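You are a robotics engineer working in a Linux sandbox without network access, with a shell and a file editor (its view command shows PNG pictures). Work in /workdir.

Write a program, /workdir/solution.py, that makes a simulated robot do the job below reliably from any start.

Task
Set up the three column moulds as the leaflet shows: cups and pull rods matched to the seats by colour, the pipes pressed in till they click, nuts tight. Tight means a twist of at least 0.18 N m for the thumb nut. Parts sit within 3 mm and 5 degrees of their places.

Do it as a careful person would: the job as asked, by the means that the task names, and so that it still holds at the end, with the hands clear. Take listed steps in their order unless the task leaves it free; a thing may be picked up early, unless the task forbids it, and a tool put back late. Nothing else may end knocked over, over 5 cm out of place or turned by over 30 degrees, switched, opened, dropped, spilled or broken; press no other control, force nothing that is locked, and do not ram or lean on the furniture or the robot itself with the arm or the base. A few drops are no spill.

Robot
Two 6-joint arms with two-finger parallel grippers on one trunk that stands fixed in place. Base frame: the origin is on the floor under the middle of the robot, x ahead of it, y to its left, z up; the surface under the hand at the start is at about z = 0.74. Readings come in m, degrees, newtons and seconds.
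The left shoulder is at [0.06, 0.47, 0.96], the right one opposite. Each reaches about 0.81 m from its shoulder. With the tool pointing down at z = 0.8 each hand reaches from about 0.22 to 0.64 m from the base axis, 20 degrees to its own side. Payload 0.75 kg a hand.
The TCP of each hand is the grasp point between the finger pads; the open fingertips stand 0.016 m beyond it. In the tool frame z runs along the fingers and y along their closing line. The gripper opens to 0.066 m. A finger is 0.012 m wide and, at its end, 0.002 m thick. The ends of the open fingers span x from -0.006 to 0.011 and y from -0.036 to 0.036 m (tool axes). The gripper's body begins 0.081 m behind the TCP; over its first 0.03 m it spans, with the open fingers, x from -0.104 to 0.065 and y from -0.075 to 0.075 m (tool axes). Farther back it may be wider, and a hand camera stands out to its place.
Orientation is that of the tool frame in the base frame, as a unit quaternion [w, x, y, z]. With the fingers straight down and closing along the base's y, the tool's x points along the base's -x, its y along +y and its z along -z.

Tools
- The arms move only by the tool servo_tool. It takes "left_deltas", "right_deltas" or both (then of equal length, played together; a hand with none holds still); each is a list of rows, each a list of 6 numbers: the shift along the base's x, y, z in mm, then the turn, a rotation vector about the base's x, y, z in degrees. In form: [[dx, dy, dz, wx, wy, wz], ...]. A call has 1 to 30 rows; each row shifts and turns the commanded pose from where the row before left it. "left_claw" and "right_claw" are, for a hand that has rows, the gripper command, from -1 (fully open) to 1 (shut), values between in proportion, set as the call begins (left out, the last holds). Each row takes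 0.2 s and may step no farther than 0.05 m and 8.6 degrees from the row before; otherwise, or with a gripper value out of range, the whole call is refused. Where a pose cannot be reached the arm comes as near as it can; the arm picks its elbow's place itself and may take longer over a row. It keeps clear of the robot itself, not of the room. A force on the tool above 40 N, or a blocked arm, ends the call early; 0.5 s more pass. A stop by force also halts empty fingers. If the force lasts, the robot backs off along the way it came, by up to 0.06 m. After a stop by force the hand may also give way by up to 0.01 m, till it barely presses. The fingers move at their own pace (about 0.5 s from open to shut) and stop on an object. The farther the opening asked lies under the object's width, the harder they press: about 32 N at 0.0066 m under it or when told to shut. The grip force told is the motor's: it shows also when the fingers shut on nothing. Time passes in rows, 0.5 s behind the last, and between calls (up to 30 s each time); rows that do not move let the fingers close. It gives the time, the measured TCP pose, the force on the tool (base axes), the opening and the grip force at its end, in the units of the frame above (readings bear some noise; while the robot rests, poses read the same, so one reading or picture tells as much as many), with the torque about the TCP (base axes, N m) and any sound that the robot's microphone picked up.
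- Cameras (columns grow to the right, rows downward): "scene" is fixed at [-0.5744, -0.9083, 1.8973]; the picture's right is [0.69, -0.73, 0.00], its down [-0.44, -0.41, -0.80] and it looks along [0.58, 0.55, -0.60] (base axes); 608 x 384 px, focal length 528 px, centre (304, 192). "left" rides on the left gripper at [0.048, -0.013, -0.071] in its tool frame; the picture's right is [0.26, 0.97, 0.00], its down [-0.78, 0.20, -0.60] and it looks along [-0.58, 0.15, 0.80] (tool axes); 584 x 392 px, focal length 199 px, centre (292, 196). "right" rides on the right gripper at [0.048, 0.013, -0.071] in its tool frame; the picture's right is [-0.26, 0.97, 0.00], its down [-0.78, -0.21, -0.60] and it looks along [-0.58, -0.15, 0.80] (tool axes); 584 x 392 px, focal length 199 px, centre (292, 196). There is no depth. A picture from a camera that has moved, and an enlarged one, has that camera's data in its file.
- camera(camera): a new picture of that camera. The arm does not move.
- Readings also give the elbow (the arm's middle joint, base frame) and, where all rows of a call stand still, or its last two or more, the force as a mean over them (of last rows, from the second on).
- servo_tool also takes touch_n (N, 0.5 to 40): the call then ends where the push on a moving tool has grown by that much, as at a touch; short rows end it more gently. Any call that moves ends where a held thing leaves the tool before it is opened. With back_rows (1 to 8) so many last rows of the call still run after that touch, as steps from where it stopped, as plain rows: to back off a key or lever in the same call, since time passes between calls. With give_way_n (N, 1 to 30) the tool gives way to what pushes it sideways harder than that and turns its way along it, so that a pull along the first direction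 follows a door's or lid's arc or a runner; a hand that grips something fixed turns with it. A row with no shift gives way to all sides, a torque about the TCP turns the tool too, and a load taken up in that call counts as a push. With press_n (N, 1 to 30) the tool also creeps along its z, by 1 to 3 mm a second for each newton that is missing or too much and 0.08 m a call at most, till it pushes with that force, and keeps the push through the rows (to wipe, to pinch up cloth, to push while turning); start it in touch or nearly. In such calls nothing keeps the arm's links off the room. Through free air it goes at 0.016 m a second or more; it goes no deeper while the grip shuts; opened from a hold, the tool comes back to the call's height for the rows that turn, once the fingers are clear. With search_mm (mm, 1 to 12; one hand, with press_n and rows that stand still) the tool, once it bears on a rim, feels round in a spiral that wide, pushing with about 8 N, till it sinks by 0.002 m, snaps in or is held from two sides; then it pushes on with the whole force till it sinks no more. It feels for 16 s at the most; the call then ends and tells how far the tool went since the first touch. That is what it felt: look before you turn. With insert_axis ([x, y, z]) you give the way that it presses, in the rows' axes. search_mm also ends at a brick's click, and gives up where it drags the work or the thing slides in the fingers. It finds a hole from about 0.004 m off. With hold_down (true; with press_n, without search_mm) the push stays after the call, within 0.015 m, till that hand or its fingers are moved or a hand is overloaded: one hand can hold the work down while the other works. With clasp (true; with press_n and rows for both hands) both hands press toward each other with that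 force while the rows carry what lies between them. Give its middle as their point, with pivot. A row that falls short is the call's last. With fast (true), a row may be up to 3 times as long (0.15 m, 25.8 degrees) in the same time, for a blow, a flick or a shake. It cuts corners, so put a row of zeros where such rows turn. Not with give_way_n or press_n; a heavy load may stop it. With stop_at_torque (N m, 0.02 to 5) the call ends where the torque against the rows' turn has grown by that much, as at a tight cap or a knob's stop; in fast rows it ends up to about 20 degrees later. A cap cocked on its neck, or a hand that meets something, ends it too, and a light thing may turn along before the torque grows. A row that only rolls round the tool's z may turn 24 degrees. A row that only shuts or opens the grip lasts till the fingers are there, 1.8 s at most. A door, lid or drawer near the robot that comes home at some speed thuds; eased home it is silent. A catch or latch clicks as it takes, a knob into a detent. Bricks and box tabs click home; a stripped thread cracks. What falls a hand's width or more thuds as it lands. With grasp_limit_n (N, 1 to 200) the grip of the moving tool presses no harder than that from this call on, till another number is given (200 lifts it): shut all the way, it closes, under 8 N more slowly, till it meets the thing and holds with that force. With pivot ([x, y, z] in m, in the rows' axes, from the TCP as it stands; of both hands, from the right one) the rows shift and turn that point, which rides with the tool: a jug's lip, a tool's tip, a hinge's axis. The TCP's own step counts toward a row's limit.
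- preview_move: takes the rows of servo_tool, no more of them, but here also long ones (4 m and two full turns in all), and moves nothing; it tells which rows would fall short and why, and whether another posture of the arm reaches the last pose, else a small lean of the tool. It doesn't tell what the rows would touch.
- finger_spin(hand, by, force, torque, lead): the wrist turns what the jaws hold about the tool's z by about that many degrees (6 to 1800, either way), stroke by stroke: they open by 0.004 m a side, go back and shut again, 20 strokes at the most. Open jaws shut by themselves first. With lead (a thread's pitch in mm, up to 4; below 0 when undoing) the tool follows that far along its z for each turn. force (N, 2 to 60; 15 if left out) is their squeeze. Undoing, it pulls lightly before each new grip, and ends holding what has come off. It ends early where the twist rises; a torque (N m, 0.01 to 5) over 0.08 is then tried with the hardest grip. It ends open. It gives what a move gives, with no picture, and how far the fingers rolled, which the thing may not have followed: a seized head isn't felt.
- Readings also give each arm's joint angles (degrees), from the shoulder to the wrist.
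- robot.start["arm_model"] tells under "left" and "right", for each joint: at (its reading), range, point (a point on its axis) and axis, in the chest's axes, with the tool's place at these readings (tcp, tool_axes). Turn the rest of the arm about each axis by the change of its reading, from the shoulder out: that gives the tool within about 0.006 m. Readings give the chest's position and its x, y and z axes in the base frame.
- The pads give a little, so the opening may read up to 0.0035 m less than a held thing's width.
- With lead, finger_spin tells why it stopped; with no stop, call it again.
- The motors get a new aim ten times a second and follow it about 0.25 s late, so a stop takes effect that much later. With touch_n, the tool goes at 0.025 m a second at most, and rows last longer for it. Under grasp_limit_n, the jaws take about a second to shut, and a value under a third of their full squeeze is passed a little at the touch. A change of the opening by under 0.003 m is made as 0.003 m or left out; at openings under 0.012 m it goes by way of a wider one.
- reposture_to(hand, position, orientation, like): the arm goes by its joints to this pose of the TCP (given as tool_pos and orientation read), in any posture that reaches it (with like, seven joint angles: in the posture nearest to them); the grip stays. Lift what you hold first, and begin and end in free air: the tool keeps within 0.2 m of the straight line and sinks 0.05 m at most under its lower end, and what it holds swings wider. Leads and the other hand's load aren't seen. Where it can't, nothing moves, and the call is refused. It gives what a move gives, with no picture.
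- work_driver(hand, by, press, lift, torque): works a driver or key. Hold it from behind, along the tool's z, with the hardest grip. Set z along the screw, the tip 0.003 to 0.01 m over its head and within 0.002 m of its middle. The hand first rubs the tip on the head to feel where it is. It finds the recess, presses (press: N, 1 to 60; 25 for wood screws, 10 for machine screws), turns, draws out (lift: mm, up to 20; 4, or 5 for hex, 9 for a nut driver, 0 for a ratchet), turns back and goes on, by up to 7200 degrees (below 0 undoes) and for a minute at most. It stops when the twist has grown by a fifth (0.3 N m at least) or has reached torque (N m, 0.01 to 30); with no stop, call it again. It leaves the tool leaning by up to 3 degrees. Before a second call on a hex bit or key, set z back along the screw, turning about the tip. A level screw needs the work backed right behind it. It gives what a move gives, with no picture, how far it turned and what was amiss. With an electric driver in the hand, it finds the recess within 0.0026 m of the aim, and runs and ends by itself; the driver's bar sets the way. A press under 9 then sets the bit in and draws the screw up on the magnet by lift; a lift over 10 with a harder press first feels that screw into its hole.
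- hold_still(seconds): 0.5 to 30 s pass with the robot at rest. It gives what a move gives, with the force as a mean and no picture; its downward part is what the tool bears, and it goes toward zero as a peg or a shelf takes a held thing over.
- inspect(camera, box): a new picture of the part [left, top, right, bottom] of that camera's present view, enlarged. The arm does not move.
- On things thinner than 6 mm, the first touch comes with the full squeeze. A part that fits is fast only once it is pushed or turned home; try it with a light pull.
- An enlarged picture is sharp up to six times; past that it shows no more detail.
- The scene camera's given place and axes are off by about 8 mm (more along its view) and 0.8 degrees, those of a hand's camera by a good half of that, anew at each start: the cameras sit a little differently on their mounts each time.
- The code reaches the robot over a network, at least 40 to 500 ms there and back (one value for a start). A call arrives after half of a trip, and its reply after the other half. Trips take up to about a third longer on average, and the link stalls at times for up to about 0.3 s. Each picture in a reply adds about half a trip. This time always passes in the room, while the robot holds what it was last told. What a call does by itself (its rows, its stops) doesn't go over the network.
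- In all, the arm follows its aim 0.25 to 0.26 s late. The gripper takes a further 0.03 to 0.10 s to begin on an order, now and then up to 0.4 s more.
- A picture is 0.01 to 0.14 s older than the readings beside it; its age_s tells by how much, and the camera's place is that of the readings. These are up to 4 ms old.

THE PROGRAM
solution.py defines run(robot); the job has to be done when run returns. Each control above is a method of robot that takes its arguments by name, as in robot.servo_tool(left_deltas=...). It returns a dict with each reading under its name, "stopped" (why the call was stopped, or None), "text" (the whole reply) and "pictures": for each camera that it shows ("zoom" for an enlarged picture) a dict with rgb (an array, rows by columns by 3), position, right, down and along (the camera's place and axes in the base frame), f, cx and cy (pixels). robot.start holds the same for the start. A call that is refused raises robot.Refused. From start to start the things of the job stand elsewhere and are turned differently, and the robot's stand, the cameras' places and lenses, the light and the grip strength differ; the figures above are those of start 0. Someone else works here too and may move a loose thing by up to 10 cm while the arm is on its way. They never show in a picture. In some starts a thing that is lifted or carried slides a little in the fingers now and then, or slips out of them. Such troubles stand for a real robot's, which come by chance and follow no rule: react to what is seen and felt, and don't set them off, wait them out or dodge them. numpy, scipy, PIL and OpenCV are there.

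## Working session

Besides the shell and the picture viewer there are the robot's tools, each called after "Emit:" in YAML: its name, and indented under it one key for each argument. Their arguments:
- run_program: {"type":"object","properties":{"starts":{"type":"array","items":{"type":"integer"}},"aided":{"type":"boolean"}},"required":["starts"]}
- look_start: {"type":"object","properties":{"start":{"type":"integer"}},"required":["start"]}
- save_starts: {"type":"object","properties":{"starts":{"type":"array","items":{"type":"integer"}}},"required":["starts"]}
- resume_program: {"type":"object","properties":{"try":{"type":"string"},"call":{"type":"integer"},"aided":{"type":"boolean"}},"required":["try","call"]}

Start 0 reads:
t: 0.0
left_tool_pos: [0.3612, 0.2103, 1.0297]
left_orientation: [-0.009, 0.001, 1.0, 0.007]
left_force: [0.2, 0.0, 0.1]
left_torque: [0.0, -0.01, 0.03]
left_opening: 0.0661
left_gripper_force: 0.0
left_joint angles: [40.7, 8.4, 0.0, 85.2, 0.0, 87.7, 40.6]
left_elbow: [0.1382, 0.4031, 1.2479]
right_tool_pos: [0.346, -0.061, 0.9892]
right_orientation: [-0.007, -0.004, 1.0, -0.009]
right_force: [-0.2, -1.1, 0.0]
right_torque: [0.02, 0.01, 0.0]
right_opening: 0.0661
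right_gripper_force: 0.0
right_joint angles: [55.0, 30.6, 0.0, 59.3, 0.1, 91.5, 54.5]
right_elbow: [0.1769, -0.303, 1.188]
chest position: [0.0, -0.0001, 0.96]
chest axes: [[1.0, 0.0, 0.0], [0.0, 1.0, 0.0], [0.0, 0.0, 1.0]]
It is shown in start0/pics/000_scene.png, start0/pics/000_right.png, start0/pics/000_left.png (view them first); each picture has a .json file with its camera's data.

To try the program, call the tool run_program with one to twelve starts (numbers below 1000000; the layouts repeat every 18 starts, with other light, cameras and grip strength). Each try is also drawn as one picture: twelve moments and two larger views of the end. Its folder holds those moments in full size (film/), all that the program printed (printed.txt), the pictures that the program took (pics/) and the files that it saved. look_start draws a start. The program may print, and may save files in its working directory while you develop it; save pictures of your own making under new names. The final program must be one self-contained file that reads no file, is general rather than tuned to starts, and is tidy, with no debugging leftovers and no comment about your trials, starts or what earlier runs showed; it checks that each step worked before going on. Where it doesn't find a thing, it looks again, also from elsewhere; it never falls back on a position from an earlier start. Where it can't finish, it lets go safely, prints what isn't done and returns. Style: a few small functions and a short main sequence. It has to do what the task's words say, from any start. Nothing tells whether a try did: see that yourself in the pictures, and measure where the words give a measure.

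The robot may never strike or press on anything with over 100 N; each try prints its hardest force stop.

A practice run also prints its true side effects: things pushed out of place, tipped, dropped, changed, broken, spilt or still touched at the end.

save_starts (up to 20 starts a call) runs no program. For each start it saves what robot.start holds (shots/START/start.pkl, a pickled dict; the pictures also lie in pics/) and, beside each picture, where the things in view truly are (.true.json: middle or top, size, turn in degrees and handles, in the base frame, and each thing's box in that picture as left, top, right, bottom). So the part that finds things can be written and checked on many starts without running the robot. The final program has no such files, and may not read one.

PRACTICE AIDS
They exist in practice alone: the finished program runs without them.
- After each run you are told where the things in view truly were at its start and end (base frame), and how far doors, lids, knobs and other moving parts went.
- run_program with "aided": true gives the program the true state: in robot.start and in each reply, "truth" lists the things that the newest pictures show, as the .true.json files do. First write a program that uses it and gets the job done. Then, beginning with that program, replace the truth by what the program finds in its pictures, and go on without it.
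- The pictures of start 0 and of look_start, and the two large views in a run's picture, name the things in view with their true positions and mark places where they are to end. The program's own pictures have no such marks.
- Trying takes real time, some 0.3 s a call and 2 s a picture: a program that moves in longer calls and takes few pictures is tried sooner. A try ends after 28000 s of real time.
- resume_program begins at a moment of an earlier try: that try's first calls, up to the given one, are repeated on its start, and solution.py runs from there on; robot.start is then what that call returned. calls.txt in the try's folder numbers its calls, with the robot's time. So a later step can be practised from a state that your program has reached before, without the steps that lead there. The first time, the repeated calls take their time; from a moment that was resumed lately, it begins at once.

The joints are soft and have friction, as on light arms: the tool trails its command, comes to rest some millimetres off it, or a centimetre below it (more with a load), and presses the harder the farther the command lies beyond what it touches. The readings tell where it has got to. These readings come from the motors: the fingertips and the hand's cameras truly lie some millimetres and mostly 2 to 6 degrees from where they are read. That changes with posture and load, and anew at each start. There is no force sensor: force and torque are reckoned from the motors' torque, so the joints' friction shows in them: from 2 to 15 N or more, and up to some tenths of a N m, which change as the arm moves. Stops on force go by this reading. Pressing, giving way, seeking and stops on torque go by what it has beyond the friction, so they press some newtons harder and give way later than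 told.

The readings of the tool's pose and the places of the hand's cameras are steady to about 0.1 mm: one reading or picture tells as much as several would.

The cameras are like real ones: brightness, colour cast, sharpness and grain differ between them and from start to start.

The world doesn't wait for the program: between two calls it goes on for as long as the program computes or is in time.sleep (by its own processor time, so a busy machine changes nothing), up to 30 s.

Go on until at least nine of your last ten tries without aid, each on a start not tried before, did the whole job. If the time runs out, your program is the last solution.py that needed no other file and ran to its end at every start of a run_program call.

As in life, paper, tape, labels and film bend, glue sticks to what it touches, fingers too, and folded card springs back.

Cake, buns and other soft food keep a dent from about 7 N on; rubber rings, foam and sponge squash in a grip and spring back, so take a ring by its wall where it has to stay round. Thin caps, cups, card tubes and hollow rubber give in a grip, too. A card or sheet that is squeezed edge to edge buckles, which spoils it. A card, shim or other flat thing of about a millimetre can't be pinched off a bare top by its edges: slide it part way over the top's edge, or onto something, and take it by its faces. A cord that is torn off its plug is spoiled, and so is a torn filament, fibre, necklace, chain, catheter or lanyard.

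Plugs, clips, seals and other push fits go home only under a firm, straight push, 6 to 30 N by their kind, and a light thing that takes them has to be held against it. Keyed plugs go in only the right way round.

```bash
cd /workdir; ls -laR . | head -50; cat start0/pics/*.json; nproc; free -g; python3 -V; pip list 2>/dev/null
```

```text
.:
total 16
drwxr-xr-x  4 agent agent 4096 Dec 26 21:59 .
drwxr-xr-x 22 root  root  4096 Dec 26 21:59 ..
drwxr-xr-x  2 agent agent 4096 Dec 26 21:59 pics
drwxr-xr-x  3 agent agent 4096 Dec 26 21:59 start0

./pics:
total 8
drwxr-xr-x 2 agent agent 4096 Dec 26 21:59 .
drwxr-xr-x 4 agent agent 4096 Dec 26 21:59 ..

./start0:
total 12
drwxr-xr-x 3 agent agent 4096 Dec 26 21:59 .
drwxr-xr-x 4 agent agent 4096 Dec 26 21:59 ..
drwxr-xr-x 2 agent agent 4096 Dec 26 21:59 pics

./start0/pics:
total 1112
drwxr-xr-x 2 agent agent   4096 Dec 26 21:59 .
drwxr-xr-x 3 agent agent   4096 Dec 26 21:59 ..
-rw-r--r-- 1 agent agent    195 Jan  1  1970 000_left.json
-rw-r--r-- 1 agent agent 361452 Jan  1  1970 000_left.png
-rw-r--r-- 1 agent agent    200 Jan  1  1970 000_right.json
-rw-r--r-- 1 agent agent 388751 Jan  1  1970 000_right.png
-rw-r--r-- 1 agent agent    197 Jan  1  1970 000_scene.json
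-rw-r--r-- 1 agent agent 363206 Jan  1  1970 000_scene.png
{"position": [0.314, 0.1967, 1.101], "right": [-0.2538, 0.9671, 0.0191], "down": [0.7861, 0.1948, 0.5866], "along": [0.5635, 0.1638, -0.8096], "f": 198.7, "cx": 292.0, "cy": 196.0, "age_s": 0.09}{"position": [0.298, -0.0473, 1.0606], "right": [0.2485, 0.9684, -0.0201], "down": [0.7853, -0.1892, 0.5895], "along": [0.5671, -0.1622, -0.8075], "f": 198.7, "cx": 292.0, "cy": 196.0, "age_s": 0.088}{"position": [-0.5744, -0.9083, 1.8973], "right": [0.6854, -0.7282, 0.0], "down": [-0.44, -0.4142, -0.7968], "along": [0.5802, 0.5461, -0.6043], "f": 527.5, "cx": 304.0, "cy": 192.0, "age_s": 0.08}2
               total        used        free      shared  buff/cache   available
Mem:               3           0           3           0           0           3
Swap:              0           0           0
Python 3.13.15
```

View /workdir/start0/pics/000_scene.png

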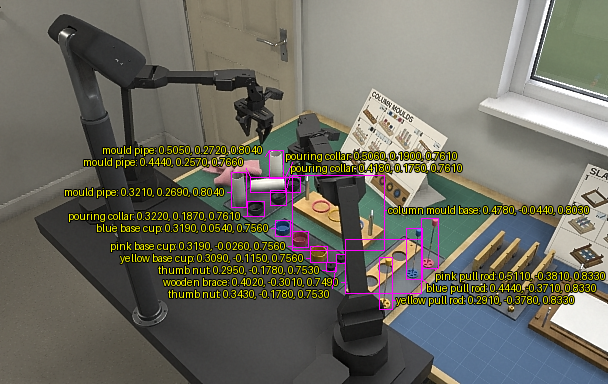

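View /workdir/start0/pics/000_right.png

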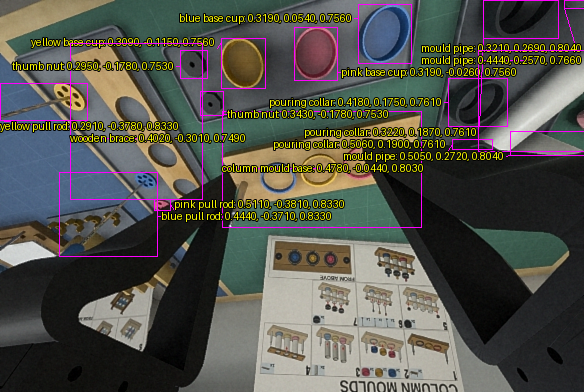

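View /workdir/start0/pics/000_left.png

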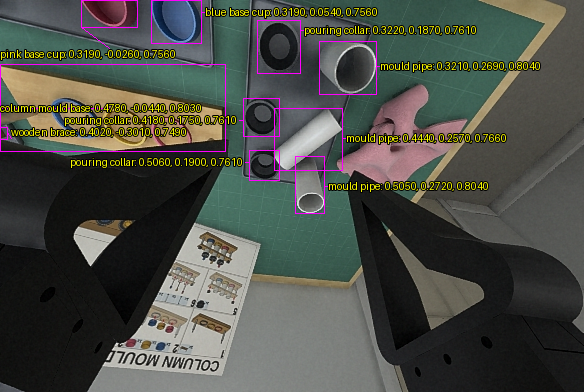

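Emit:
save_starts:
  starts: [0,1,2,3,4,5,6,7,8,9,10,11,12,13,14,15,16,17]

```text
shots/0: start.pkl, pics/000_scene.true.json, pics/000_right.true.json, pics/000_left.true.json
shots/1: start.pkl, pics/000_scene.true.json, pics/000_right.true.json, pics/000_left.true.json
shots/2: start.pkl, pics/000_scene.true.json, pics/000_right.true.json, pics/000_left.true.json
shots/3: start.pkl, pics/000_scene.true.json, pics/000_right.true.json, pics/000_left.true.json
shots/4: start.pkl, pics/000_scene.true.json, pics/000_right.true.json, pics/000_left.true.json
shots/5: start.pkl, pics/000_scene.true.json, pics/000_right.true.json, pics/000_left.true.json
shots/6: start.pkl, pics/000_scene.true.json, pics/000_right.true.json, pics/000_left.true.json
shots/7: start.pkl, pics/000_scene.true.json, pics/000_right.true.json, pics/000_left.true.json
shots/8: start.pkl, pics/000_scene.true.json, pics/000_right.true.json, pics/000_left.true.json
shots/9: start.pkl, pics/000_scene.true.json, pics/000_right.true.json, pics/000_left.true.json
shots/10: start.pkl, pics/000_scene.true.json, pics/000_right.true.json, pics/000_left.true.json
shots/11: start.pkl, pics/000_scene.true.json, pics/000_right.true.json, pics/000_left.true.json
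shots/12: start.pkl, pics/000_scene.true.json, pics/000_right.true.json, pics/000_left.true.json
shots/13: start.pkl, pics/000_scene.true.json, pics/000_right.true.json, pics/000_left.true.json
shots/14: start.pkl, pics/000_scene.true.json, pics/000_right.true.json, pics/000_left.true.json
shots/15: start.pkl, pics/000_scene.true.json, pics/000_right.true.json, pics/000_left.true.json
shots/16: start.pkl, pics/000_scene.true.json, pics/000_right.true.json, pics/000_left.true.json
shots/17: start.pkl, pics/000_scene.true.json, pics/000_right.true.json, pics/000_left.true.json
```

Emit:
look_start:
  start: 1

```text
t: 0.0
left_tool_pos: [0.4483, 0.2667, 0.9788]
left_orientation: [-0.01, 0.002, 1.0, 0.004]
left_force: [0.2, 0.2, 0.5]
left_torque: [-0.01, 0.01, 0.01]
left_opening: 0.0661
left_gripper_force: 0.1
left_joint angles: [27.6, 17.4, 0.0, 82.2, 0.0, 81.6, 27.4]
left_elbow: [0.1901, 0.4019, 1.2279]
right_tool_pos: [0.3244, -0.1392, 1.0173]
right_orientation: [-0.007, -0.002, 1.0, -0.009]
right_force: [0.1, -0.3, 0.6]
right_torque: [-0.04, 0.03, 0.0]
right_opening: 0.0661
right_gripper_force: 0.0
right_joint angles: [51.4, 13.6, 0.0, 80.3, 0.0, 87.4, 51.1]
right_elbow: [0.14, -0.3697, 1.238]
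chest position: [0.0, -0.0001, 0.96]
chest axes: [[1.0, 0.0, 0.0], [0.0, 1.0, 0.0], [0.0, 0.0, 1.0]]
pictures: runs/002_start1/pics/000_scene.png, runs/002_start1/pics/000_right.png, runs/002_start1/pics/000_left.png
```

```bash
cd /workdir; cat shots/0/pics/000_scene.true.json; echo; python3 -c "
import pickle
d=pickle.load(open('shots/0/start.pkl','rb'))
for k,v in d.items():
    if k=='pictures':
        for c,p in v.items(): print(c,{a:(b.shape if a=='rgb' else b) for a,b in p.items()})
    else: print(k,':',v)
"; python3 -c "import numpy,scipy,cv2,PIL; print(numpy.__version__,scipy.__version__,cv2.__version__,PIL.__version__)"; python3 -c "import matplotlib" ; which gcc g++ cc
```

```text
{"time_s": 0.0, "things": [{"name": "column mould base", "centre": [0.478, -0.044, 0.803], "size": [0.31, 0.11, 0.127], "yaw": -90.0, "tilt": 0, "foot_top_z": [0.74, 0.867], "box": [292, 175, 384, 250]}, {"name": "pink base cup", "centre": [0.319, -0.026, 0.756], "size": [0.051, 0.051, 0.024], "yaw": 90.0, "tilt": 0, "foot_top_z": [0.744, 0.768], "box": [292, 231, 308, 247]}, {"name": "pink pull rod", "centre": [0.511, -0.381, 0.833], "size": [0.036, 0.036, 0.178], "yaw": 89.0, "tilt": 0, "foot_top_z": [0.744, 0.922], "box": [421, 218, 438, 268]}, {"name": "pouring collar", "centre": [0.322, 0.187, 0.761], "size": [0.056, 0.056, 0.034], "yaw": 91.0, "tilt": 0, "foot_top_z": [0.744, 0.778], "box": [247, 201, 264, 216]}, {"name": "yellow base cup", "centre": [0.309, -0.115, 0.756], "size": [0.051, 0.051, 0.024], "yaw": 19.0, "tilt": 0, "foot_top_z": [0.744, 0.768], "box": [310, 246, 327, 262]}, {"name": "yellow pull rod", "centre": [0.291, -0.378, 0.833], "size": [0.036, 0.036, 0.178], "yaw": 89.0, "tilt": 0, "foot_top_z": [0.744, 0.922], "box": [379, 257, 392, 309]}, {"name": "pouring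 collar", "centre": [0.418, 0.175, 0.761], "size": [0.056, 0.056, 0.034], "yaw": -98.0, "tilt": 0, "foot_top_z": [0.744, 0.778], "box": [270, 190, 286, 205]}, {"name": "blue base cup", "centre": [0.319, 0.054, 0.756], "size": [0.051, 0.051, 0.024], "yaw": 90.0, "tilt": 0, "foot_top_z": [0.744, 0.768], "box": [275, 220, 290, 236]}, {"name": "blue pull rod", "centre": [0.444, -0.371, 0.833], "size": [0.036, 0.036, 0.178], "yaw": 26.0, "tilt": 0, "foot_top_z": [0.744, 0.922], "box": [406, 228, 422, 279]}, {"name": "pouring collar", "centre": [0.506, 0.19, 0.761], "size": [0.056, 0.056, 0.034], "yaw": 91.0, "tilt": 0, "foot_top_z": [0.744, 0.778], "box": [285, 177, 300, 192]}, {"name": "wooden brace", "centre": [0.402, -0.301, 0.749], "size": [0.3, 0.058, 0.01], "yaw": 179.0, "tilt": 0, "foot_top_z": [0.744, 0.754], "box": [345, 239, 421, 293]}, {"name": "mould pipe", "centre": [0.321, 0.269, 0.804], "size": [0.044, 0.044, 0.12], "yaw": 91.0, "tilt": 0, "foot_top_z": [0.744, 0.864], "box": [231, 172, 246, 207]}, {"name": "mould pipe", "centre": [0.444, 0.257, 0.766], "size": [0.044, 0.044, 0.12], "yaw": 147.0, "tilt": 90, "foot_top_z": [0.744, 0.788], "box": [250, 177, 285, 192]}, {"name": "mould pipe", "centre": [0.505, 0.272, 0.804], "size": [0.044, 0.044, 0.12], "yaw": 91.0, "tilt": 0, "foot_top_z": [0.744, 0.864], "box": [269, 150, 283, 178]}, {"name": "thumb nut", "centre": [0.295, -0.178, 0.753], "size": [0.029, 0.029, 0.018], "yaw": 90.0, "tilt": 0, "foot_top_z": [0.744, 0.762], "box": [326, 262, 336, 271]}, {"name": "thumb nut", "centre": [0.343, -0.178, 0.753], "size": [0.029, 0.029, 0.018], "yaw": 90.0, "tilt": 0, "foot_top_z": [0.744, 0.762], "box": [336, 254, 345, 263]}]}
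stopped : None
text : t: 0.0
left_tool_pos: [0.3612, 0.2103, 1.0297]
left_orientation: [-0.009, 0.001, 1.0, 0.007]
left_force: [0.2, 0.0, 0.1]
left_torque: [0.0, -0.01, 0.03]
left_opening: 0.0661
left_gripper_force: 0.0
left_joint angles: [40.7, 8.4, 0.0, 85.2, 0.0, 87.7, 40.6]
left_elbow: [0.1382, 0.4031, 1.2479]
right_tool_pos: [0.346, -0.061, 0.9892]
right_orientation: [-0.007, -0.004, 1.0, -0.009]
right_force: [-0.2, -1.1, 0.0]
right_torque: [0.02, 0.01, 0.0]
right_opening: 0.0661
right_gripper_force: 0.0
right_joint angles: [55.0, 30.6, 0.0, 59.3, 0.1, 91.5, 54.5]
right_elbow: [0.1769, -0.303, 1.188]
chest position: [0.0, -0.0001, 0.96]
chest axes: [[1.0, 0.0, 0.0], [0.0, 1.0, 0.0], [0.0, 0.0, 1.0]]
t : 0.0
left_tool_pos : [0.3612, 0.2103, 1.0297]
left_orientation : [-0.009, 0.001, 1.0, 0.007]
left_force : [0.2, 0.0, 0.1]
left_torque : [0.0, -0.01, 0.03]
left_opening : 0.0661
left_gripper_force : 0.0
left_joint angles : [40.7, 8.4, 0.0, 85.2, 0.0, 87.7, 40.6]
left_elbow : [0.1382, 0.4031, 1.2479]
right_tool_pos : [0.346, -0.061, 0.9892]
right_orientation : [-0.007, -0.004, 1.0, -0.009]
right_force : [-0.2, -1.1, 0.0]
right_torque : [0.02, 0.01, 0.0]
right_opening : 0.0661
right_gripper_force : 0.0
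right_joint angles : [55.0, 30.6, 0.0, 59.3, 0.1, 91.5, 54.5]
right_elbow : [0.1769, -0.303, 1.188]
chest position : [0.0, -0.0001, 0.96]
chest axes : [[1.0, 0.0, 0.0], [0.0, 1.0, 0.0], [0.0, 0.0, 1.0]]
scene {'position': array([-0.5744, -0.9083,  1.8973]), 'right': array([ 0.6854, -0.7282,  0.    ]), 'down': array([-0.44  , -0.4142, -0.7968]), 'along': array([ 0.5802,  0.5461, -0.6043]), 'f': 527.5, 'cx': 304.0, 'cy': 192.0, 'age_s': 0.08, 'rgb': (384, 608, 3)}
right {'position': array([ 0.298 , -0.0473,  1.0606]), 'right': array([ 0.2485,  0.9684, -0.0201]), 'down': array([ 0.7853, -0.1892,  0.5895]), 'along': array([ 0.5671, -0.1622, -0.8075]), 'f': 198.7, 'cx': 292.0, 'cy': 196.0, 'age_s': 0.088, 'rgb': (392, 584, 3)}
left {'position': array([0.314 , 0.1967, 1.101 ]), 'right': array([-0.2538,  0.9671,  0.0191]), 'down': array([0.7861, 0.1948, 0.5866]), 'along': array([ 0.5635,  0.1638, -0.8096]), 'f': 198.7, 'cx': 292.0, 'cy': 196.0, 'age_s': 0.09, 'rgb': (392, 584, 3)}
arm_model : {'left': {'at': [40.75, 8.38, 0.0, 85.18, 0.05, 87.74, 40.55], 'range': [[-175.0, 175.0], [-104.0, 70.0], [0.0, 0.0], [2.0, 178.0], [-175.0, 175.0], [-105.0, 126.0], [-175.0, 175.0]], 'point': [[0.06, 0.47, -0.048], [0.06, 0.47, 0.0], [0.06, 0.47, 0.0], [0.1377, 0.403, 0.2881], [0.289, 0.2727, 0.2757], [0.3646, 0.2076, 0.2695], [0.3627, 0.2091, 0.1648]], 'axis': [[0.0, 0.0, -1.0], [0.6527, 0.7576, 0.0], [0.0, 0.0, 0.0], [0.6527, 0.7576, 0.0], [-0.7561, 0.6515, 0.0621], [0.6527, 0.7576, -0.0008], [0.0178, -0.0142, 0.9997]], 'slides': [False, False, False, False, False, False, False], 'tcp': [0.3611, 0.2104, 0.0698], 'tool_axes': [[-0.9999, 0.0025, 0.017], [0.0027, 0.9999, 0.0142], [-0.017, 0.0142, -0.9998]]}, 'right': {'at': [55.0, 30.56, 0.0, 59.28, 0.09, 91.5, 54.55], 'range': [[-175.0, 175.0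], [-104.0, 70.0], [0.0, 0.0], [2.0, 178.0], [-175.0, 175.0], [-105.0, 126.0], [-175.0, 175.0]], 'point': [[0.06, -0.47, -0.0481], [0.06, -0.47, 0.0], [0.06, -0.47, 0.0], [0.1769, -0.303, 0.228], [0.2916, -0.1392, 0.2286], [0.349, -0.0573, 0.2289], [0.3474, -0.0592, 0.1242]], 'axis': [[0.0, 0.0, 1.0], [-0.8192, 0.5736, 0.0], [0.0, 0.0, 0.0], [-0.8192, 0.5736, 0.0], [0.5736, 0.8192, 0.0028], [-0.8192, 0.5736, 0.0016], [-0.0147, -0.0181, -0.9997]], 'slides': [False, False, False, False, False, False, False], 'tcp': [0.3461, -0.0609, 0.0292], 'tool_axes': [[-0.9999, -0.007, 0.014], [-0.0072, 0.9998, -0.018], [-0.0139, -0.0181, -0.9997]]}}
2.3.5 1.16.1 4.12.0 12.3.0Traceback (most recent call last):
  File "<string>", line 1, in <module>
    import matplotlib
ModuleNotFoundError: No module named 'matplotlib'
which: no gcc in (/usr/local/sbin:/usr/local/bin:/usr/sbin:/usr/bin:/sbin:/bin)
which: no g++ in (/usr/local/sbin:/usr/local/bin:/usr/sbin:/usr/bin:/sbin:/bin)
which: no cc in (/usr/local/sbin:/usr/local/bin:/usr/sbin:/usr/bin:/sbin:/bin)
```

View /workdir/runs/002_start1/pics/000_scene.png

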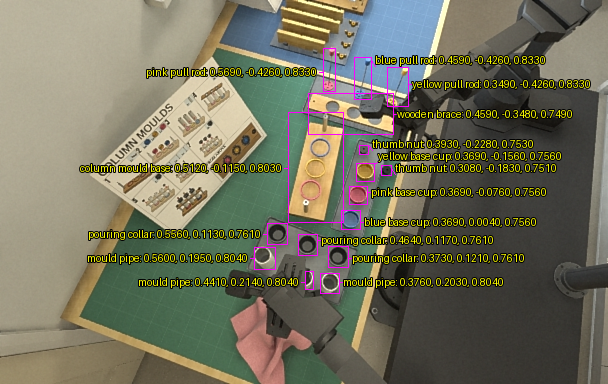

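```bash
cd /workdir; mkdir -p tmp; cat > tmp/mont.py <<'E'
import pickle,numpy as np,cv2,json
for cam in ['scene']:
  for k in range(3):
    ims=[]
    for s in range(k*6,k*6+6):
        d=pickle.load(open(f'shots/{s}/start.pkl','rb'))
        im=d['pictures'][cam]['rgb'].copy()
        cv2.putText(im,str(s),(5,25),0,1,(255,0,0),2)
        ims.append(im)
    m=np.vstack([np.hstack(ims[i:i+3]) for i in (0,3)])
    cv2.imwrite(f'tmp/m_{cam}{k}.png',m[:,:,::-1])
for s in range(18):
    d=pickle.load(open(f'shots/{s}/start.pkl','rb'))
    T={}
    for cam in ['scene','left','right']:
        for t in json.load(open(f'shots/{s}/pics/000_{cam}.true.json'))['things']:
            T[(t['name'],tuple(t['centre']))]=t
    p=d['pictures']['scene']
    print('==',s,'cam',p['position'],p['f'],'L',d['left_tool_pos'],'R',d['right_tool_pos'],d['chest position'],d['arm_model']['left']['point'][1])
    for k in sorted(T): print('   ',k[0],k[1],T[k]['yaw'],T[k]['tilt'],T[k]['size'] if s<1 or 'base' in k[0] and 'cup' not in k[0] else '')
E
python3 tmp/mont.py
```

```text
== 0 cam [-0.5744 -0.9083  1.8973] 527.5 L [0.3612, 0.2103, 1.0297] R [0.346, -0.061, 0.9892] [0.0, -0.0001, 0.96] [0.06, 0.47, 0.0]
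    blue base cup (0.319, 0.054, 0.756) 90.0 0 [0.051, 0.051, 0.024]
    blue pull rod (0.444, -0.371, 0.833) 26.0 0 [0.036, 0.036, 0.178]
    column mould base (0.478, -0.044, 0.803) -90.0 0 [0.31, 0.11, 0.127]
    mould pipe (0.321, 0.269, 0.804) 91.0 0 [0.044, 0.044, 0.12]
    mould pipe (0.444, 0.257, 0.766) 147.0 90 [0.044, 0.044, 0.12]
    mould pipe (0.505, 0.272, 0.804) 91.0 0 [0.044, 0.044, 0.12]
    pink base cup (0.319, -0.026, 0.756) 90.0 0 [0.051, 0.051, 0.024]
    pink pull rod (0.511, -0.381, 0.833) 89.0 0 [0.036, 0.036, 0.178]
    pouring collar (0.322, 0.187, 0.761) 91.0 0 [0.056, 0.056, 0.034]
    pouring collar (0.418, 0.175, 0.761) -98.0 0 [0.056, 0.056, 0.034]
    pouring collar (0.506, 0.19, 0.761) 91.0 0 [0.056, 0.056, 0.034]
    thumb nut (0.295, -0.178, 0.753) 90.0 0 [0.029, 0.029, 0.018]
    thumb nut (0.343, -0.178, 0.753) 90.0 0 [0.029, 0.029, 0.018]
    wooden brace (0.402, -0.301, 0.749) 179.0 0 [0.3, 0.058, 0.01]
    yellow base cup (0.309, -0.115, 0.756) 19.0 0 [0.051, 0.051, 0.024]
    yellow pull rod (0.291, -0.378, 0.833) 89.0 0 [0.036, 0.036, 0.178]
== 1 cam [0.4155 0.2869 1.7615] 351.1 L [0.4483, 0.2667, 0.9788] R [0.3244, -0.1392, 1.0173] [0.0, -0.0001, 0.96] [0.06, 0.47, 0.0]
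    blue base cup (0.369, 0.004, 0.756) 90.0 0 
    blue pull rod (0.459, -0.426, 0.833) 90.0 0 
    column mould base (0.512, -0.115, 0.803) -84.0 0 [0.31, 0.11, 0.127]
    mould pipe (0.376, 0.203, 0.804) 88.0 0 
    mould pipe (0.441, 0.214, 0.804) 159.0 0 
    mould pipe (0.56, 0.195, 0.804) 88.0 0 
    pink base cup (0.369, -0.076, 0.756) 90.0 0 
    pink pull rod (0.569, -0.426, 0.833) 90.0 0 
    pouring collar (0.373, 0.121, 0.761) 88.0 0 
    pouring collar (0.464, 0.117, 0.761) 88.0 0 
    pouring collar (0.556, 0.113, 0.761) 88.0 0 
    thumb nut (0.308, -0.183, 0.751) -11.0 17 
    thumb nut (0.393, -0.228, 0.753) 90.0 0 
    wooden brace (0.459, -0.348, 0.749) 180.0 0 
    yellow base cup (0.369, -0.156, 0.756) 90.0 0 
    yellow pull rod (0.349, -0.426, 0.833) 90.0 0 
== 2 cam [ 0.1587 -0.6081  1.5843] 414.2 L [0.2718, 0.1002, 1.07] R [0.2641, -0.1178, 1.0863] [-0.0001, 0.0002, 0.9601] [0.06, 0.47, 0.0]
    blue base cup (0.369, 0.004, 0.756) 90.0 0 
    blue pull rod (0.45, -0.431, 0.833) -61.0 0 
    column mould base (0.509, -0.118, 0.803) -85.0 0 [0.31, 0.11, 0.127]
    mould pipe (0.384, 0.192, 0.804) 95.0 0 
    mould pipe (0.448, 0.211, 0.804) 172.0 0 
    mould pipe (0.568, 0.209, 0.804) 95.0 0 
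    pink base cup (0.366, -0.088, 0.756) -95.0 0 
    pink pull rod (0.587, -0.428, 0.833) 88.0 0 
    pouring collar (0.392, 0.111, 0.761) 95.0 0 
    pouring collar (0.476, 0.104, 0.761) 153.0 0 
    pouring collar (0.575, 0.128, 0.761) 95.0 0 
    thumb nut (0.297, -0.204, 0.749) -110.0 0 
    thumb nut (0.393, -0.228, 0.753) 90.0 0 
    wooden brace (0.479, -0.347, 0.749) 178.0 0 
    yellow base cup (0.369, -0.156, 0.756) 90.0 0 
    yellow pull rod (0.367, -0.421, 0.833) 88.0 0 
== 3 cam [0.371  0.6083 1.4652] 510.0 L [0.388, 0.1542, 0.9801] R [0.3764, -0.1797, 0.9831] [-0.0001, -0.0001, 0.9601] [0.06, 0.47, 0.0]
    blue base cup (0.369, 0.004, 0.756) 90.0 0 
    blue pull rod (0.439, -0.429, 0.833) 90.0 0 
    column mould base (0.523, -0.119, 0.803) -84.0 0 [0.31, 0.11, 0.127]
    mould pipe (0.383, 0.209, 0.804) 86.0 0 
    mould pipe (0.449, 0.221, 0.804) 86.0 0 
    mould pipe (0.566, 0.195, 0.804) 86.0 0 
    pink base cup (0.35, -0.079, 0.756) 104.0 0 
    pink pull rod (0.549, -0.429, 0.833) 90.0 0 
    pouring collar (0.377, 0.127, 0.761) 86.0 0 
    pouring collar (0.46, 0.101, 0.761) 64.0 0 
    pouring collar (0.56, 0.113, 0.761) 86.0 0 
    thumb nut (0.308, -0.244, 0.751) -68.0 17 
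    thumb nut (0.393, -0.228, 0.753) 90.0 0 
    wooden brace (0.44, -0.351, 0.749) 180.0 0 
    yellow base cup (0.369, -0.156, 0.756) 90.0 0 
    yellow pull rod (0.329, -0.428, 0.833) 90.0 0 
== 4 cam [-0.0045  0.5389  1.8647] 527.5 L [0.3134, 0.1646, 1.0721] R [0.3382, -0.0975, 1.0048] [-0.0, 0.0, 0.9599] [0.06, 0.47, 0.0]
    blue base cup (0.369, 0.054, 0.756) 90.0 0 
    column mould base (0.519, -0.059, 0.803) -99.0 0 [0.31, 0.11, 0.127]
    cup tray (0.369, -0.06, 0.745) -90.0 0 
    mould pipe (0.381, 0.266, 0.804) 87.0 0 
    mould pipe (0.498, 0.268, 0.804) -28.0 0 
    mould pipe (0.565, 0.257, 0.804) 87.0 0 
    pink base cup (0.359, -0.017, 0.756) -103.0 0 
    pink pull rod (0.599, -0.368, 0.833) 90.0 0 
    pouring collar (0.377, 0.185, 0.761) 87.0 0 
    pouring collar (0.468, 0.18, 0.761) 87.0 0 
    pouring collar (0.56, 0.175, 0.761) 87.0 0 
    thumb nut (0.294, -0.113, 0.749) 152.0 0 
    thumb nut (0.393, -0.178, 0.753) 90.0 0 
    wooden brace (0.49, -0.29, 0.749) 180.0 0 
    yellow base cup (0.369, -0.106, 0.756) 90.0 0 
    yellow pull rod (0.379, -0.367, 0.833) 90.0 0 
== 5 cam [ 0.1076 -0.8221  1.6657] 527.5 L [0.3191, 0.367, 1.0559] R [0.3502, 0.0081, 0.9556] [-0.0002, 0.0001, 0.96] [0.06, 0.47, 0.0]
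    blue base cup (0.369, 0.154, 0.756) 90.0 0 
    blue pull rod (0.488, -0.276, 0.833) 92.0 0 
    column mould base (0.522, 0.052, 0.803) -95.0 0 [0.31, 0.11, 0.127]
    mould pipe (0.367, 0.354, 0.804) 90.0 0 
    mould pipe (0.432, 0.361, 0.804) 147.0 0 
    mould pipe (0.551, 0.354, 0.804) 90.0 0 
    pink base cup (0.369, 0.074, 0.756) 90.0 0 
    pink pull rod (0.598, -0.273, 0.833) 92.0 0 
    pouring collar (0.367, 0.272, 0.761) 90.0 0 
    pouring collar (0.459, 0.272, 0.761) 90.0 0 
    pouring collar (0.551, 0.272, 0.761) 90.0 0 
    thumb nut (0.308, -0.097, 0.751) -97.0 18 
    thumb nut (0.393, -0.078, 0.753) 90.0 0 
    wooden brace (0.485, -0.198, 0.749) -178.0 0 
    yellow base cup (0.389, -0.008, 0.756) -136.0 0 
    yellow pull rod (0.378, -0.279, 0.833) 92.0 0 
== 6 cam [ 0.4531 -0.7642  1.4283] 384.7 L [0.3263, 0.1366, 1.002] R [0.2764, -0.0841, 1.0759] [0.0001, -0.0, 0.9601] [0.06, 0.47, 0.0]
    blue base cup (0.419, 0.004, 0.756) 90.0 0 
    blue pull rod (0.581, -0.428, 0.833) 27.0 0 
    column mould base (0.554, -0.103, 0.803) -85.0 0 [0.31, 0.11, 0.127]
    mould pipe (0.438, 0.223, 0.804) 90.0 0 
    mould pipe (0.53, 0.223, 0.804) 90.0 0 
    mould pipe (0.622, 0.223, 0.804) 90.0 0 
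    pink base cup (0.419, -0.076, 0.756) 90.0 0 
    pink pull rod (0.643, -0.416, 0.833) 97.0 0 
    pouring collar (0.438, 0.141, 0.761) 90.0 0 
    pouring collar (0.53, 0.141, 0.761) 90.0 0 
    pouring collar (0.622, 0.141, 0.761) 90.0 0 
    thumb nut (0.351, -0.243, 0.749) -118.0 0 
    thumb nut (0.443, -0.228, 0.753) 90.0 0 
    wooden brace (0.525, -0.352, 0.749) -173.0 0 
    yellow base cup (0.411, -0.154, 0.756) 3.0 0 
    yellow pull rod (0.425, -0.443, 0.833) 97.0 0 
== 7 cam [0.4458 0.5067 1.5589] 459.6 L [0.3273, 0.1329, 1.0155] R [0.3281, -0.1276, 0.9966] [0.0, -0.0001, 0.9601] [0.06, 0.47, 0.0]
    blue base cup (0.369, 0.004, 0.756) 90.0 0 
    blue pull rod (0.506, -0.419, 0.833) -1.0 0 
    column mould base (0.51, -0.111, 0.803) -92.0 0 [0.31, 0.11, 0.127]
    mould pipe (0.381, 0.222, 0.804) 84.0 0 
    mould pipe (0.462, 0.207, 0.766) 170.0 90 
    mould pipe (0.564, 0.204, 0.804) 84.0 0 
    pink base cup (0.369, -0.076, 0.756) 90.0 0 
    pink pull rod (0.565, -0.417, 0.833) 92.0 0 
    pouring collar (0.373, 0.14, 0.761) 84.0 0 
    pouring collar (0.464, 0.131, 0.761) 84.0 0 
    pouring collar (0.556, 0.122, 0.761) 84.0 0 
    thumb nut (0.294, -0.137, 0.749) -93.0 0 
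    thumb nut (0.393, -0.228, 0.753) 90.0 0 
    wooden brace (0.452, -0.343, 0.749) -178.0 0 
    yellow base cup (0.369, -0.156, 0.756) 90.0 0 
    yellow pull rod (0.345, -0.425, 0.833) 92.0 0 
== 8 cam [-0.1773  0.3649  1.8626] 527.5 L [0.3756, 0.2503, 1.0463] R [0.3489, -0.0403, 0.9559] [0.0001, 0.0002, 0.96] [0.06, 0.47, 0.0]
    blue base cup (0.369, 0.104, 0.756) 90.0 0 
    blue pull rod (0.436, -0.311, 0.833) -78.0 0 
    column mould base (0.495, -0.014, 0.803) -92.0 0 [0.31, 0.11, 0.127]
    mould pipe (0.366, 0.312, 0.804) 89.0 0 
    mould pipe (0.458, 0.311, 0.804) 89.0 0 
    mould pipe (0.55, 0.31, 0.804) 89.0 0 
    pink base cup (0.369, 0.024, 0.756) 90.0 0 
    pink pull rod (0.569, -0.326, 0.833) 90.0 0 
    pouring collar (0.365, 0.23, 0.761) 89.0 0 
    pouring collar (0.457, 0.229, 0.761) 89.0 0 
    pouring collar (0.549, 0.228, 0.761) 89.0 0 
    thumb nut (0.296, -0.022, 0.749) -116.0 0 
    thumb nut (0.393, -0.128, 0.753) 90.0 0 
    wooden brace (0.459, -0.248, 0.749) 180.0 0 
    yellow base cup (0.369, -0.056, 0.756) 90.0 0 
    yellow pull rod (0.349, -0.326, 0.833) 90.0 0 
== 9 cam [ 0.3141 -0.5977  1.5866] 372.5 L [0.318, 0.1553, 1.0153] R [0.2615, -0.1236, 1.0688] [0.0001, 0.0001, 0.96] [0.06, 0.47, 0.0]
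    blue base cup (0.369, 0.004, 0.756) 90.0 0 
    blue pull rod (0.428, -0.417, 0.833) 8.0 0 
    column mould base (0.525, -0.103, 0.803) -91.0 0 [0.31, 0.11, 0.127]
    mould pipe (0.377, 0.208, 0.804) 91.0 0 
    mould pipe (0.469, 0.209, 0.804) 91.0 0 
    mould pipe (0.561, 0.211, 0.804) 91.0 0 
    pink base cup (0.384, -0.083, 0.756) 23.0 0 
    pink pull rod (0.58, -0.427, 0.833) 87.0 0 
    pouring collar (0.379, 0.126, 0.761) 91.0 0 
    pouring collar (0.471, 0.127, 0.761) 91.0 0 
    pouring collar (0.563, 0.129, 0.761) 91.0 0 
    thumb nut (0.308, -0.213, 0.751) 84.0 16 
    thumb nut (0.393, -0.228, 0.753) 90.0 0 
    wooden brace (0.474, -0.344, 0.749) 177.0 0 
    yellow base cup (0.369, -0.156, 0.756) 90.0 0 
    yellow pull rod (0.361, -0.418, 0.833) 87.0 0 
== 10 cam [ 0.5583 -0.7407  1.4795] 417.7 L [0.3246, 0.1385, 0.9937] R [0.3351, -0.1104, 1.0321] [0.0001, 0.0, 0.9599] [0.06, 0.47, 0.0]
    blue base cup (0.369, 0.004, 0.756) 90.0 0 
    blue pull rod (0.474, -0.411, 0.833) 1.0 0 
    column mould base (0.5, -0.124, 0.803) -87.0 0 [0.31, 0.11, 0.127]
    mould pipe (0.363, 0.237, 0.804) 90.0 0 
    mould pipe (0.426, 0.225, 0.766) 30.0 90 
    mould pipe (0.547, 0.236, 0.804) 90.0 0 
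    pink base cup (0.369, -0.076, 0.756) 90.0 0 
    pink pull rod (0.569, -0.426, 0.833) 90.0 0 
    pouring collar (0.363, 0.155, 0.761) 90.0 0 
    pouring collar (0.455, 0.154, 0.761) 90.0 0 
    pouring collar (0.547, 0.154, 0.761) 90.0 0 
    thumb nut (0.308, -0.183, 0.751) -34.0 17 
    thumb nut (0.393, -0.228, 0.753) 90.0 0 
    wooden brace (0.459, -0.348, 0.749) 180.0 0 
    yellow base cup (0.369, -0.156, 0.756) 90.0 0 
    yellow pull rod (0.349, -0.426, 0.833) 90.0 0 
== 11 cam [ 0.2575 -0.7576  1.3995] 435.0 L [0.3236, 0.1427, 1.0112] R [0.3317, -0.119, 0.9931] [0.0001, 0.0, 0.9599] [0.06, 0.47, 0.0]
    blue base cup (0.369, 0.004, 0.756) 90.0 0 
    blue pull rod (0.464, -0.435, 0.833) -177.0 0 
    column mould base (0.519, -0.118, 0.803) -95.0 0 [0.31, 0.11, 0.127]
    mould pipe (0.36, 0.197, 0.804) 92.0 0 
    mould pipe (0.428, 0.215, 0.804) -145.0 0 
    mould pipe (0.544, 0.202, 0.804) 92.0 0 
    pink base cup (0.388, -0.066, 0.756) -105.0 0 
    pink pull rod (0.561, -0.422, 0.833) 92.0 0 
    pouring collar (0.363, 0.115, 0.761) 92.0 0 
    pouring collar (0.455, 0.117, 0.761) 92.0 0 
    pouring collar (0.547, 0.12, 0.761) 92.0 0 
    thumb nut (0.308, -0.197, 0.751) 82.0 16 
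    thumb nut (0.393, -0.228, 0.753) 90.0 0 
    wooden brace (0.449, -0.347, 0.749) -178.0 0 
    yellow base cup (0.388, -0.141, 0.756) 174.0 0 
    yellow pull rod (0.341, -0.428, 0.833) 92.0 0 
== 12 cam [ 0.2183 -0.7705  1.4163] 488.9 L [0.3893, 0.1479, 0.9577] R [0.2783, -0.0759, 1.0656] [0.0001, 0.0001, 0.96] [0.06, 0.47, 0.0]
    blue base cup (0.369, 0.004, 0.756) 90.0 0 
    blue pull rod (0.497, -0.423, 0.833) 88.0 0 
    column mould base (0.505, -0.107, 0.803) -91.0 0 [0.31, 0.11, 0.127]
    mould pipe (0.367, 0.209, 0.804) 90.0 0 
    mould pipe (0.467, 0.223, 0.766) 99.0 90 
    mould pipe (0.551, 0.209, 0.804) 90.0 0 
    pink base cup (0.369, -0.076, 0.756) 90.0 0 
    pink pull rod (0.607, -0.426, 0.833) 88.0 0 
    pouring collar (0.367, 0.127, 0.761) 90.0 0 
    pouring collar (0.459, 0.127, 0.761) 90.0 0 
    pouring collar (0.551, 0.127, 0.761) 90.0 0 
    thumb nut (0.292, -0.238, 0.749) 174.0 0 
    thumb nut (0.393, -0.228, 0.753) 90.0 0 
    wooden brace (0.5, -0.345, 0.749) 178.0 0 
    yellow base cup (0.369, -0.156, 0.756) 90.0 0 
    yellow pull rod (0.387, -0.42, 0.833) 88.0 0 
== 13 cam [-0.0438  0.3702  1.4904] 519.8 L [0.3827, 0.2962, 1.0019] R [0.3467, -0.06, 1.0261] [0.0, 0.0001, 0.96] [0.06, 0.47, 0.0]
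    blue base cup (0.319, 0.054, 0.756) 90.0 0 
    blue pull rod (0.429, -0.381, 0.833) 86.0 0 
    column mould base (0.457, -0.046, 0.803) -88.0 0 [0.31, 0.11, 0.127]
    mould pipe (0.332, 0.263, 0.804) 92.0 0 
    mould pipe (0.424, 0.267, 0.804) 92.0 0 
    mould pipe (0.516, 0.27, 0.804) 92.0 0 
    pink base cup (0.319, -0.026, 0.756) 90.0 0 
    pink pull rod (0.539, -0.388, 0.833) 86.0 0 
    pouring collar (0.335, 0.181, 0.761) 92.0 0 
    pouring collar (0.435, 0.197, 0.761) 166.0 0 
    pouring collar (0.519, 0.189, 0.761) 92.0 0 
    thumb nut (0.29, -0.151, 0.753) 176.0 0 
    thumb nut (0.343, -0.178, 0.753) 90.0 0 
    wooden brace (0.435, -0.303, 0.749) 176.0 0 
    yellow base cup (0.329, -0.091, 0.756) -88.0 0 
    yellow pull rod (0.32, -0.373, 0.833) 86.0 0 
== 14 cam [0.3486 0.5866 1.4326] 490.5 L [0.3063, 0.1778, 1.0629] R [0.3302, -0.1242, 1.0423] [0.0, -0.0001, 0.9601] [0.06, 0.47, 0.0]
    blue base cup (0.369, 0.004, 0.756) 90.0 0 
    blue pull rod (0.475, -0.432, 0.833) 147.0 0 
    column mould base (0.529, -0.111, 0.803) -92.0 0 [0.31, 0.11, 0.127]
    mould pipe (0.39, 0.213, 0.804) 92.0 0 
    mould pipe (0.482, 0.217, 0.804) 92.0 0 
    mould pipe (0.574, 0.221, 0.804) 92.0 0 
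    pink base cup (0.382, -0.08, 0.756) 106.0 0 
    pink pull rod (0.612, -0.427, 0.833) 88.0 0 
    pouring collar (0.394, 0.131, 0.761) 92.0 0 
    pouring collar (0.495, 0.137, 0.761) -150.0 0 
    pouring collar (0.578, 0.139, 0.761) 92.0 0 
    thumb nut (0.295, -0.238, 0.749) 119.0 0 
    thumb nut (0.393, -0.228, 0.753) 90.0 0 
    wooden brace (0.505, -0.345, 0.749) 178.0 0 
    yellow base cup (0.369, -0.156, 0.756) 90.0 0 
    yellow pull rod (0.392, -0.419, 0.833) 88.0 0 
== 15 cam [ 0.1367 -0.761   1.3663] 454.3 L [0.3853, 0.2409, 1.0348] R [0.2771, -0.0798, 1.0442] [-0.0002, 0.0001, 0.9599] [0.06, 0.47, 0.0]
    blue base cup (0.369, 0.004, 0.756) 90.0 0 
    blue pull rod (0.441, -0.432, 0.833) 136.0 0 
    column mould base (0.501, -0.102, 0.803) -89.0 0 [0.31, 0.11, 0.127]
    mould pipe (0.4, 0.23, 0.804) 84.0 0 
    mould pipe (0.492, 0.221, 0.804) 84.0 0 
    mould pipe (0.584, 0.212, 0.804) 84.0 0 
    pink base cup (0.369, -0.076, 0.756) 90.0 0 
    pink pull rod (0.596, -0.423, 0.833) 91.0 0 
    pouring collar (0.392, 0.148, 0.761) 84.0 0 
    pouring collar (0.482, 0.149, 0.761) 4.0 0 
    pouring collar (0.576, 0.13, 0.761) 84.0 0 
    thumb nut (0.289, -0.223, 0.749) -163.0 0 
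    thumb nut (0.393, -0.228, 0.753) 90.0 0 
    wooden brace (0.485, -0.346, 0.749) -179.0 0 
    yellow base cup (0.369, -0.156, 0.756) 90.0 0 
    yellow pull rod (0.376, -0.426, 0.833) 91.0 0 
== 16 cam [-0.224   0.8163  2.171 ] 527.5 L [0.3928, 0.3352, 1.0542] R [0.3478, -0.0504, 0.9565] [-0.0, 0.0001, 0.9599] [0.06, 0.47, 0.0]
    blue base cup (0.369, 0.154, 0.756) 90.0 0 
    blue pull rod (0.544, -0.275, 0.833) 19.0 0 
    column mould base (0.499, 0.054, 0.803) -87.0 0 [0.31, 0.11, 0.127]
    mould pipe (0.384, 0.36, 0.804) 95.0 0 
    mould pipe (0.476, 0.367, 0.804) 95.0 0 
    mould pipe (0.568, 0.374, 0.804) 95.0 0 
    pink base cup (0.369, 0.074, 0.756) 90.0 0 
    pink pull rod (0.606, -0.269, 0.833) 92.0 0 
    pouring collar (0.391, 0.278, 0.761) 95.0 0 
    pouring collar (0.482, 0.285, 0.761) 95.0 0 
    pouring collar (0.574, 0.293, 0.761) 95.0 0 
    thumb nut (0.294, -0.086, 0.749) 57.0 0 
    thumb nut (0.393, -0.078, 0.753) 90.0 0 
    wooden brace (0.494, -0.194, 0.749) -178.0 0 
    yellow base cup (0.369, -0.006, 0.756) 90.0 0 
    yellow pull rod (0.387, -0.276, 0.833) 92.0 0 
== 17 cam [0.2054 0.917  1.6423] 527.5 L [0.3872, 0.1554, 0.9573] R [0.3213, -0.146, 0.9965] [-0.0, -0.0001, 0.96] [0.06, 0.47, 0.0]
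    blue base cup (0.369, 0.004, 0.756) 90.0 0 
    blue pull rod (0.469, -0.422, 0.833) 65.0 0 
    column mould base (0.524, -0.115, 0.803) -94.0 0 [0.31, 0.11, 0.127]
    mould pipe (0.391, 0.218, 0.804) 92.0 0 
    mould pipe (0.483, 0.222, 0.804) 92.0 0 
    mould pipe (0.575, 0.225, 0.804) 92.0 0 
    pink base cup (0.369, -0.076, 0.756) 90.0 0 
    pink pull rod (0.552, -0.426, 0.833) 91.0 0 
    pouring collar (0.393, 0.137, 0.761) 92.0 0 
    pouring collar (0.477, 0.117, 0.761) 38.0 0 
    pouring collar (0.577, 0.143, 0.761) 92.0 0 
    thumb nut (0.301, -0.188, 0.749) -34.0 0 
    thumb nut (0.393, -0.228, 0.753) 90.0 0 
    wooden brace (0.44, -0.35, 0.749) -179.0 0 
    yellow base cup (0.369, -0.156, 0.756) 90.0 0 
    yellow pull rod (0.332, -0.431, 0.833) 91.0 0 
```

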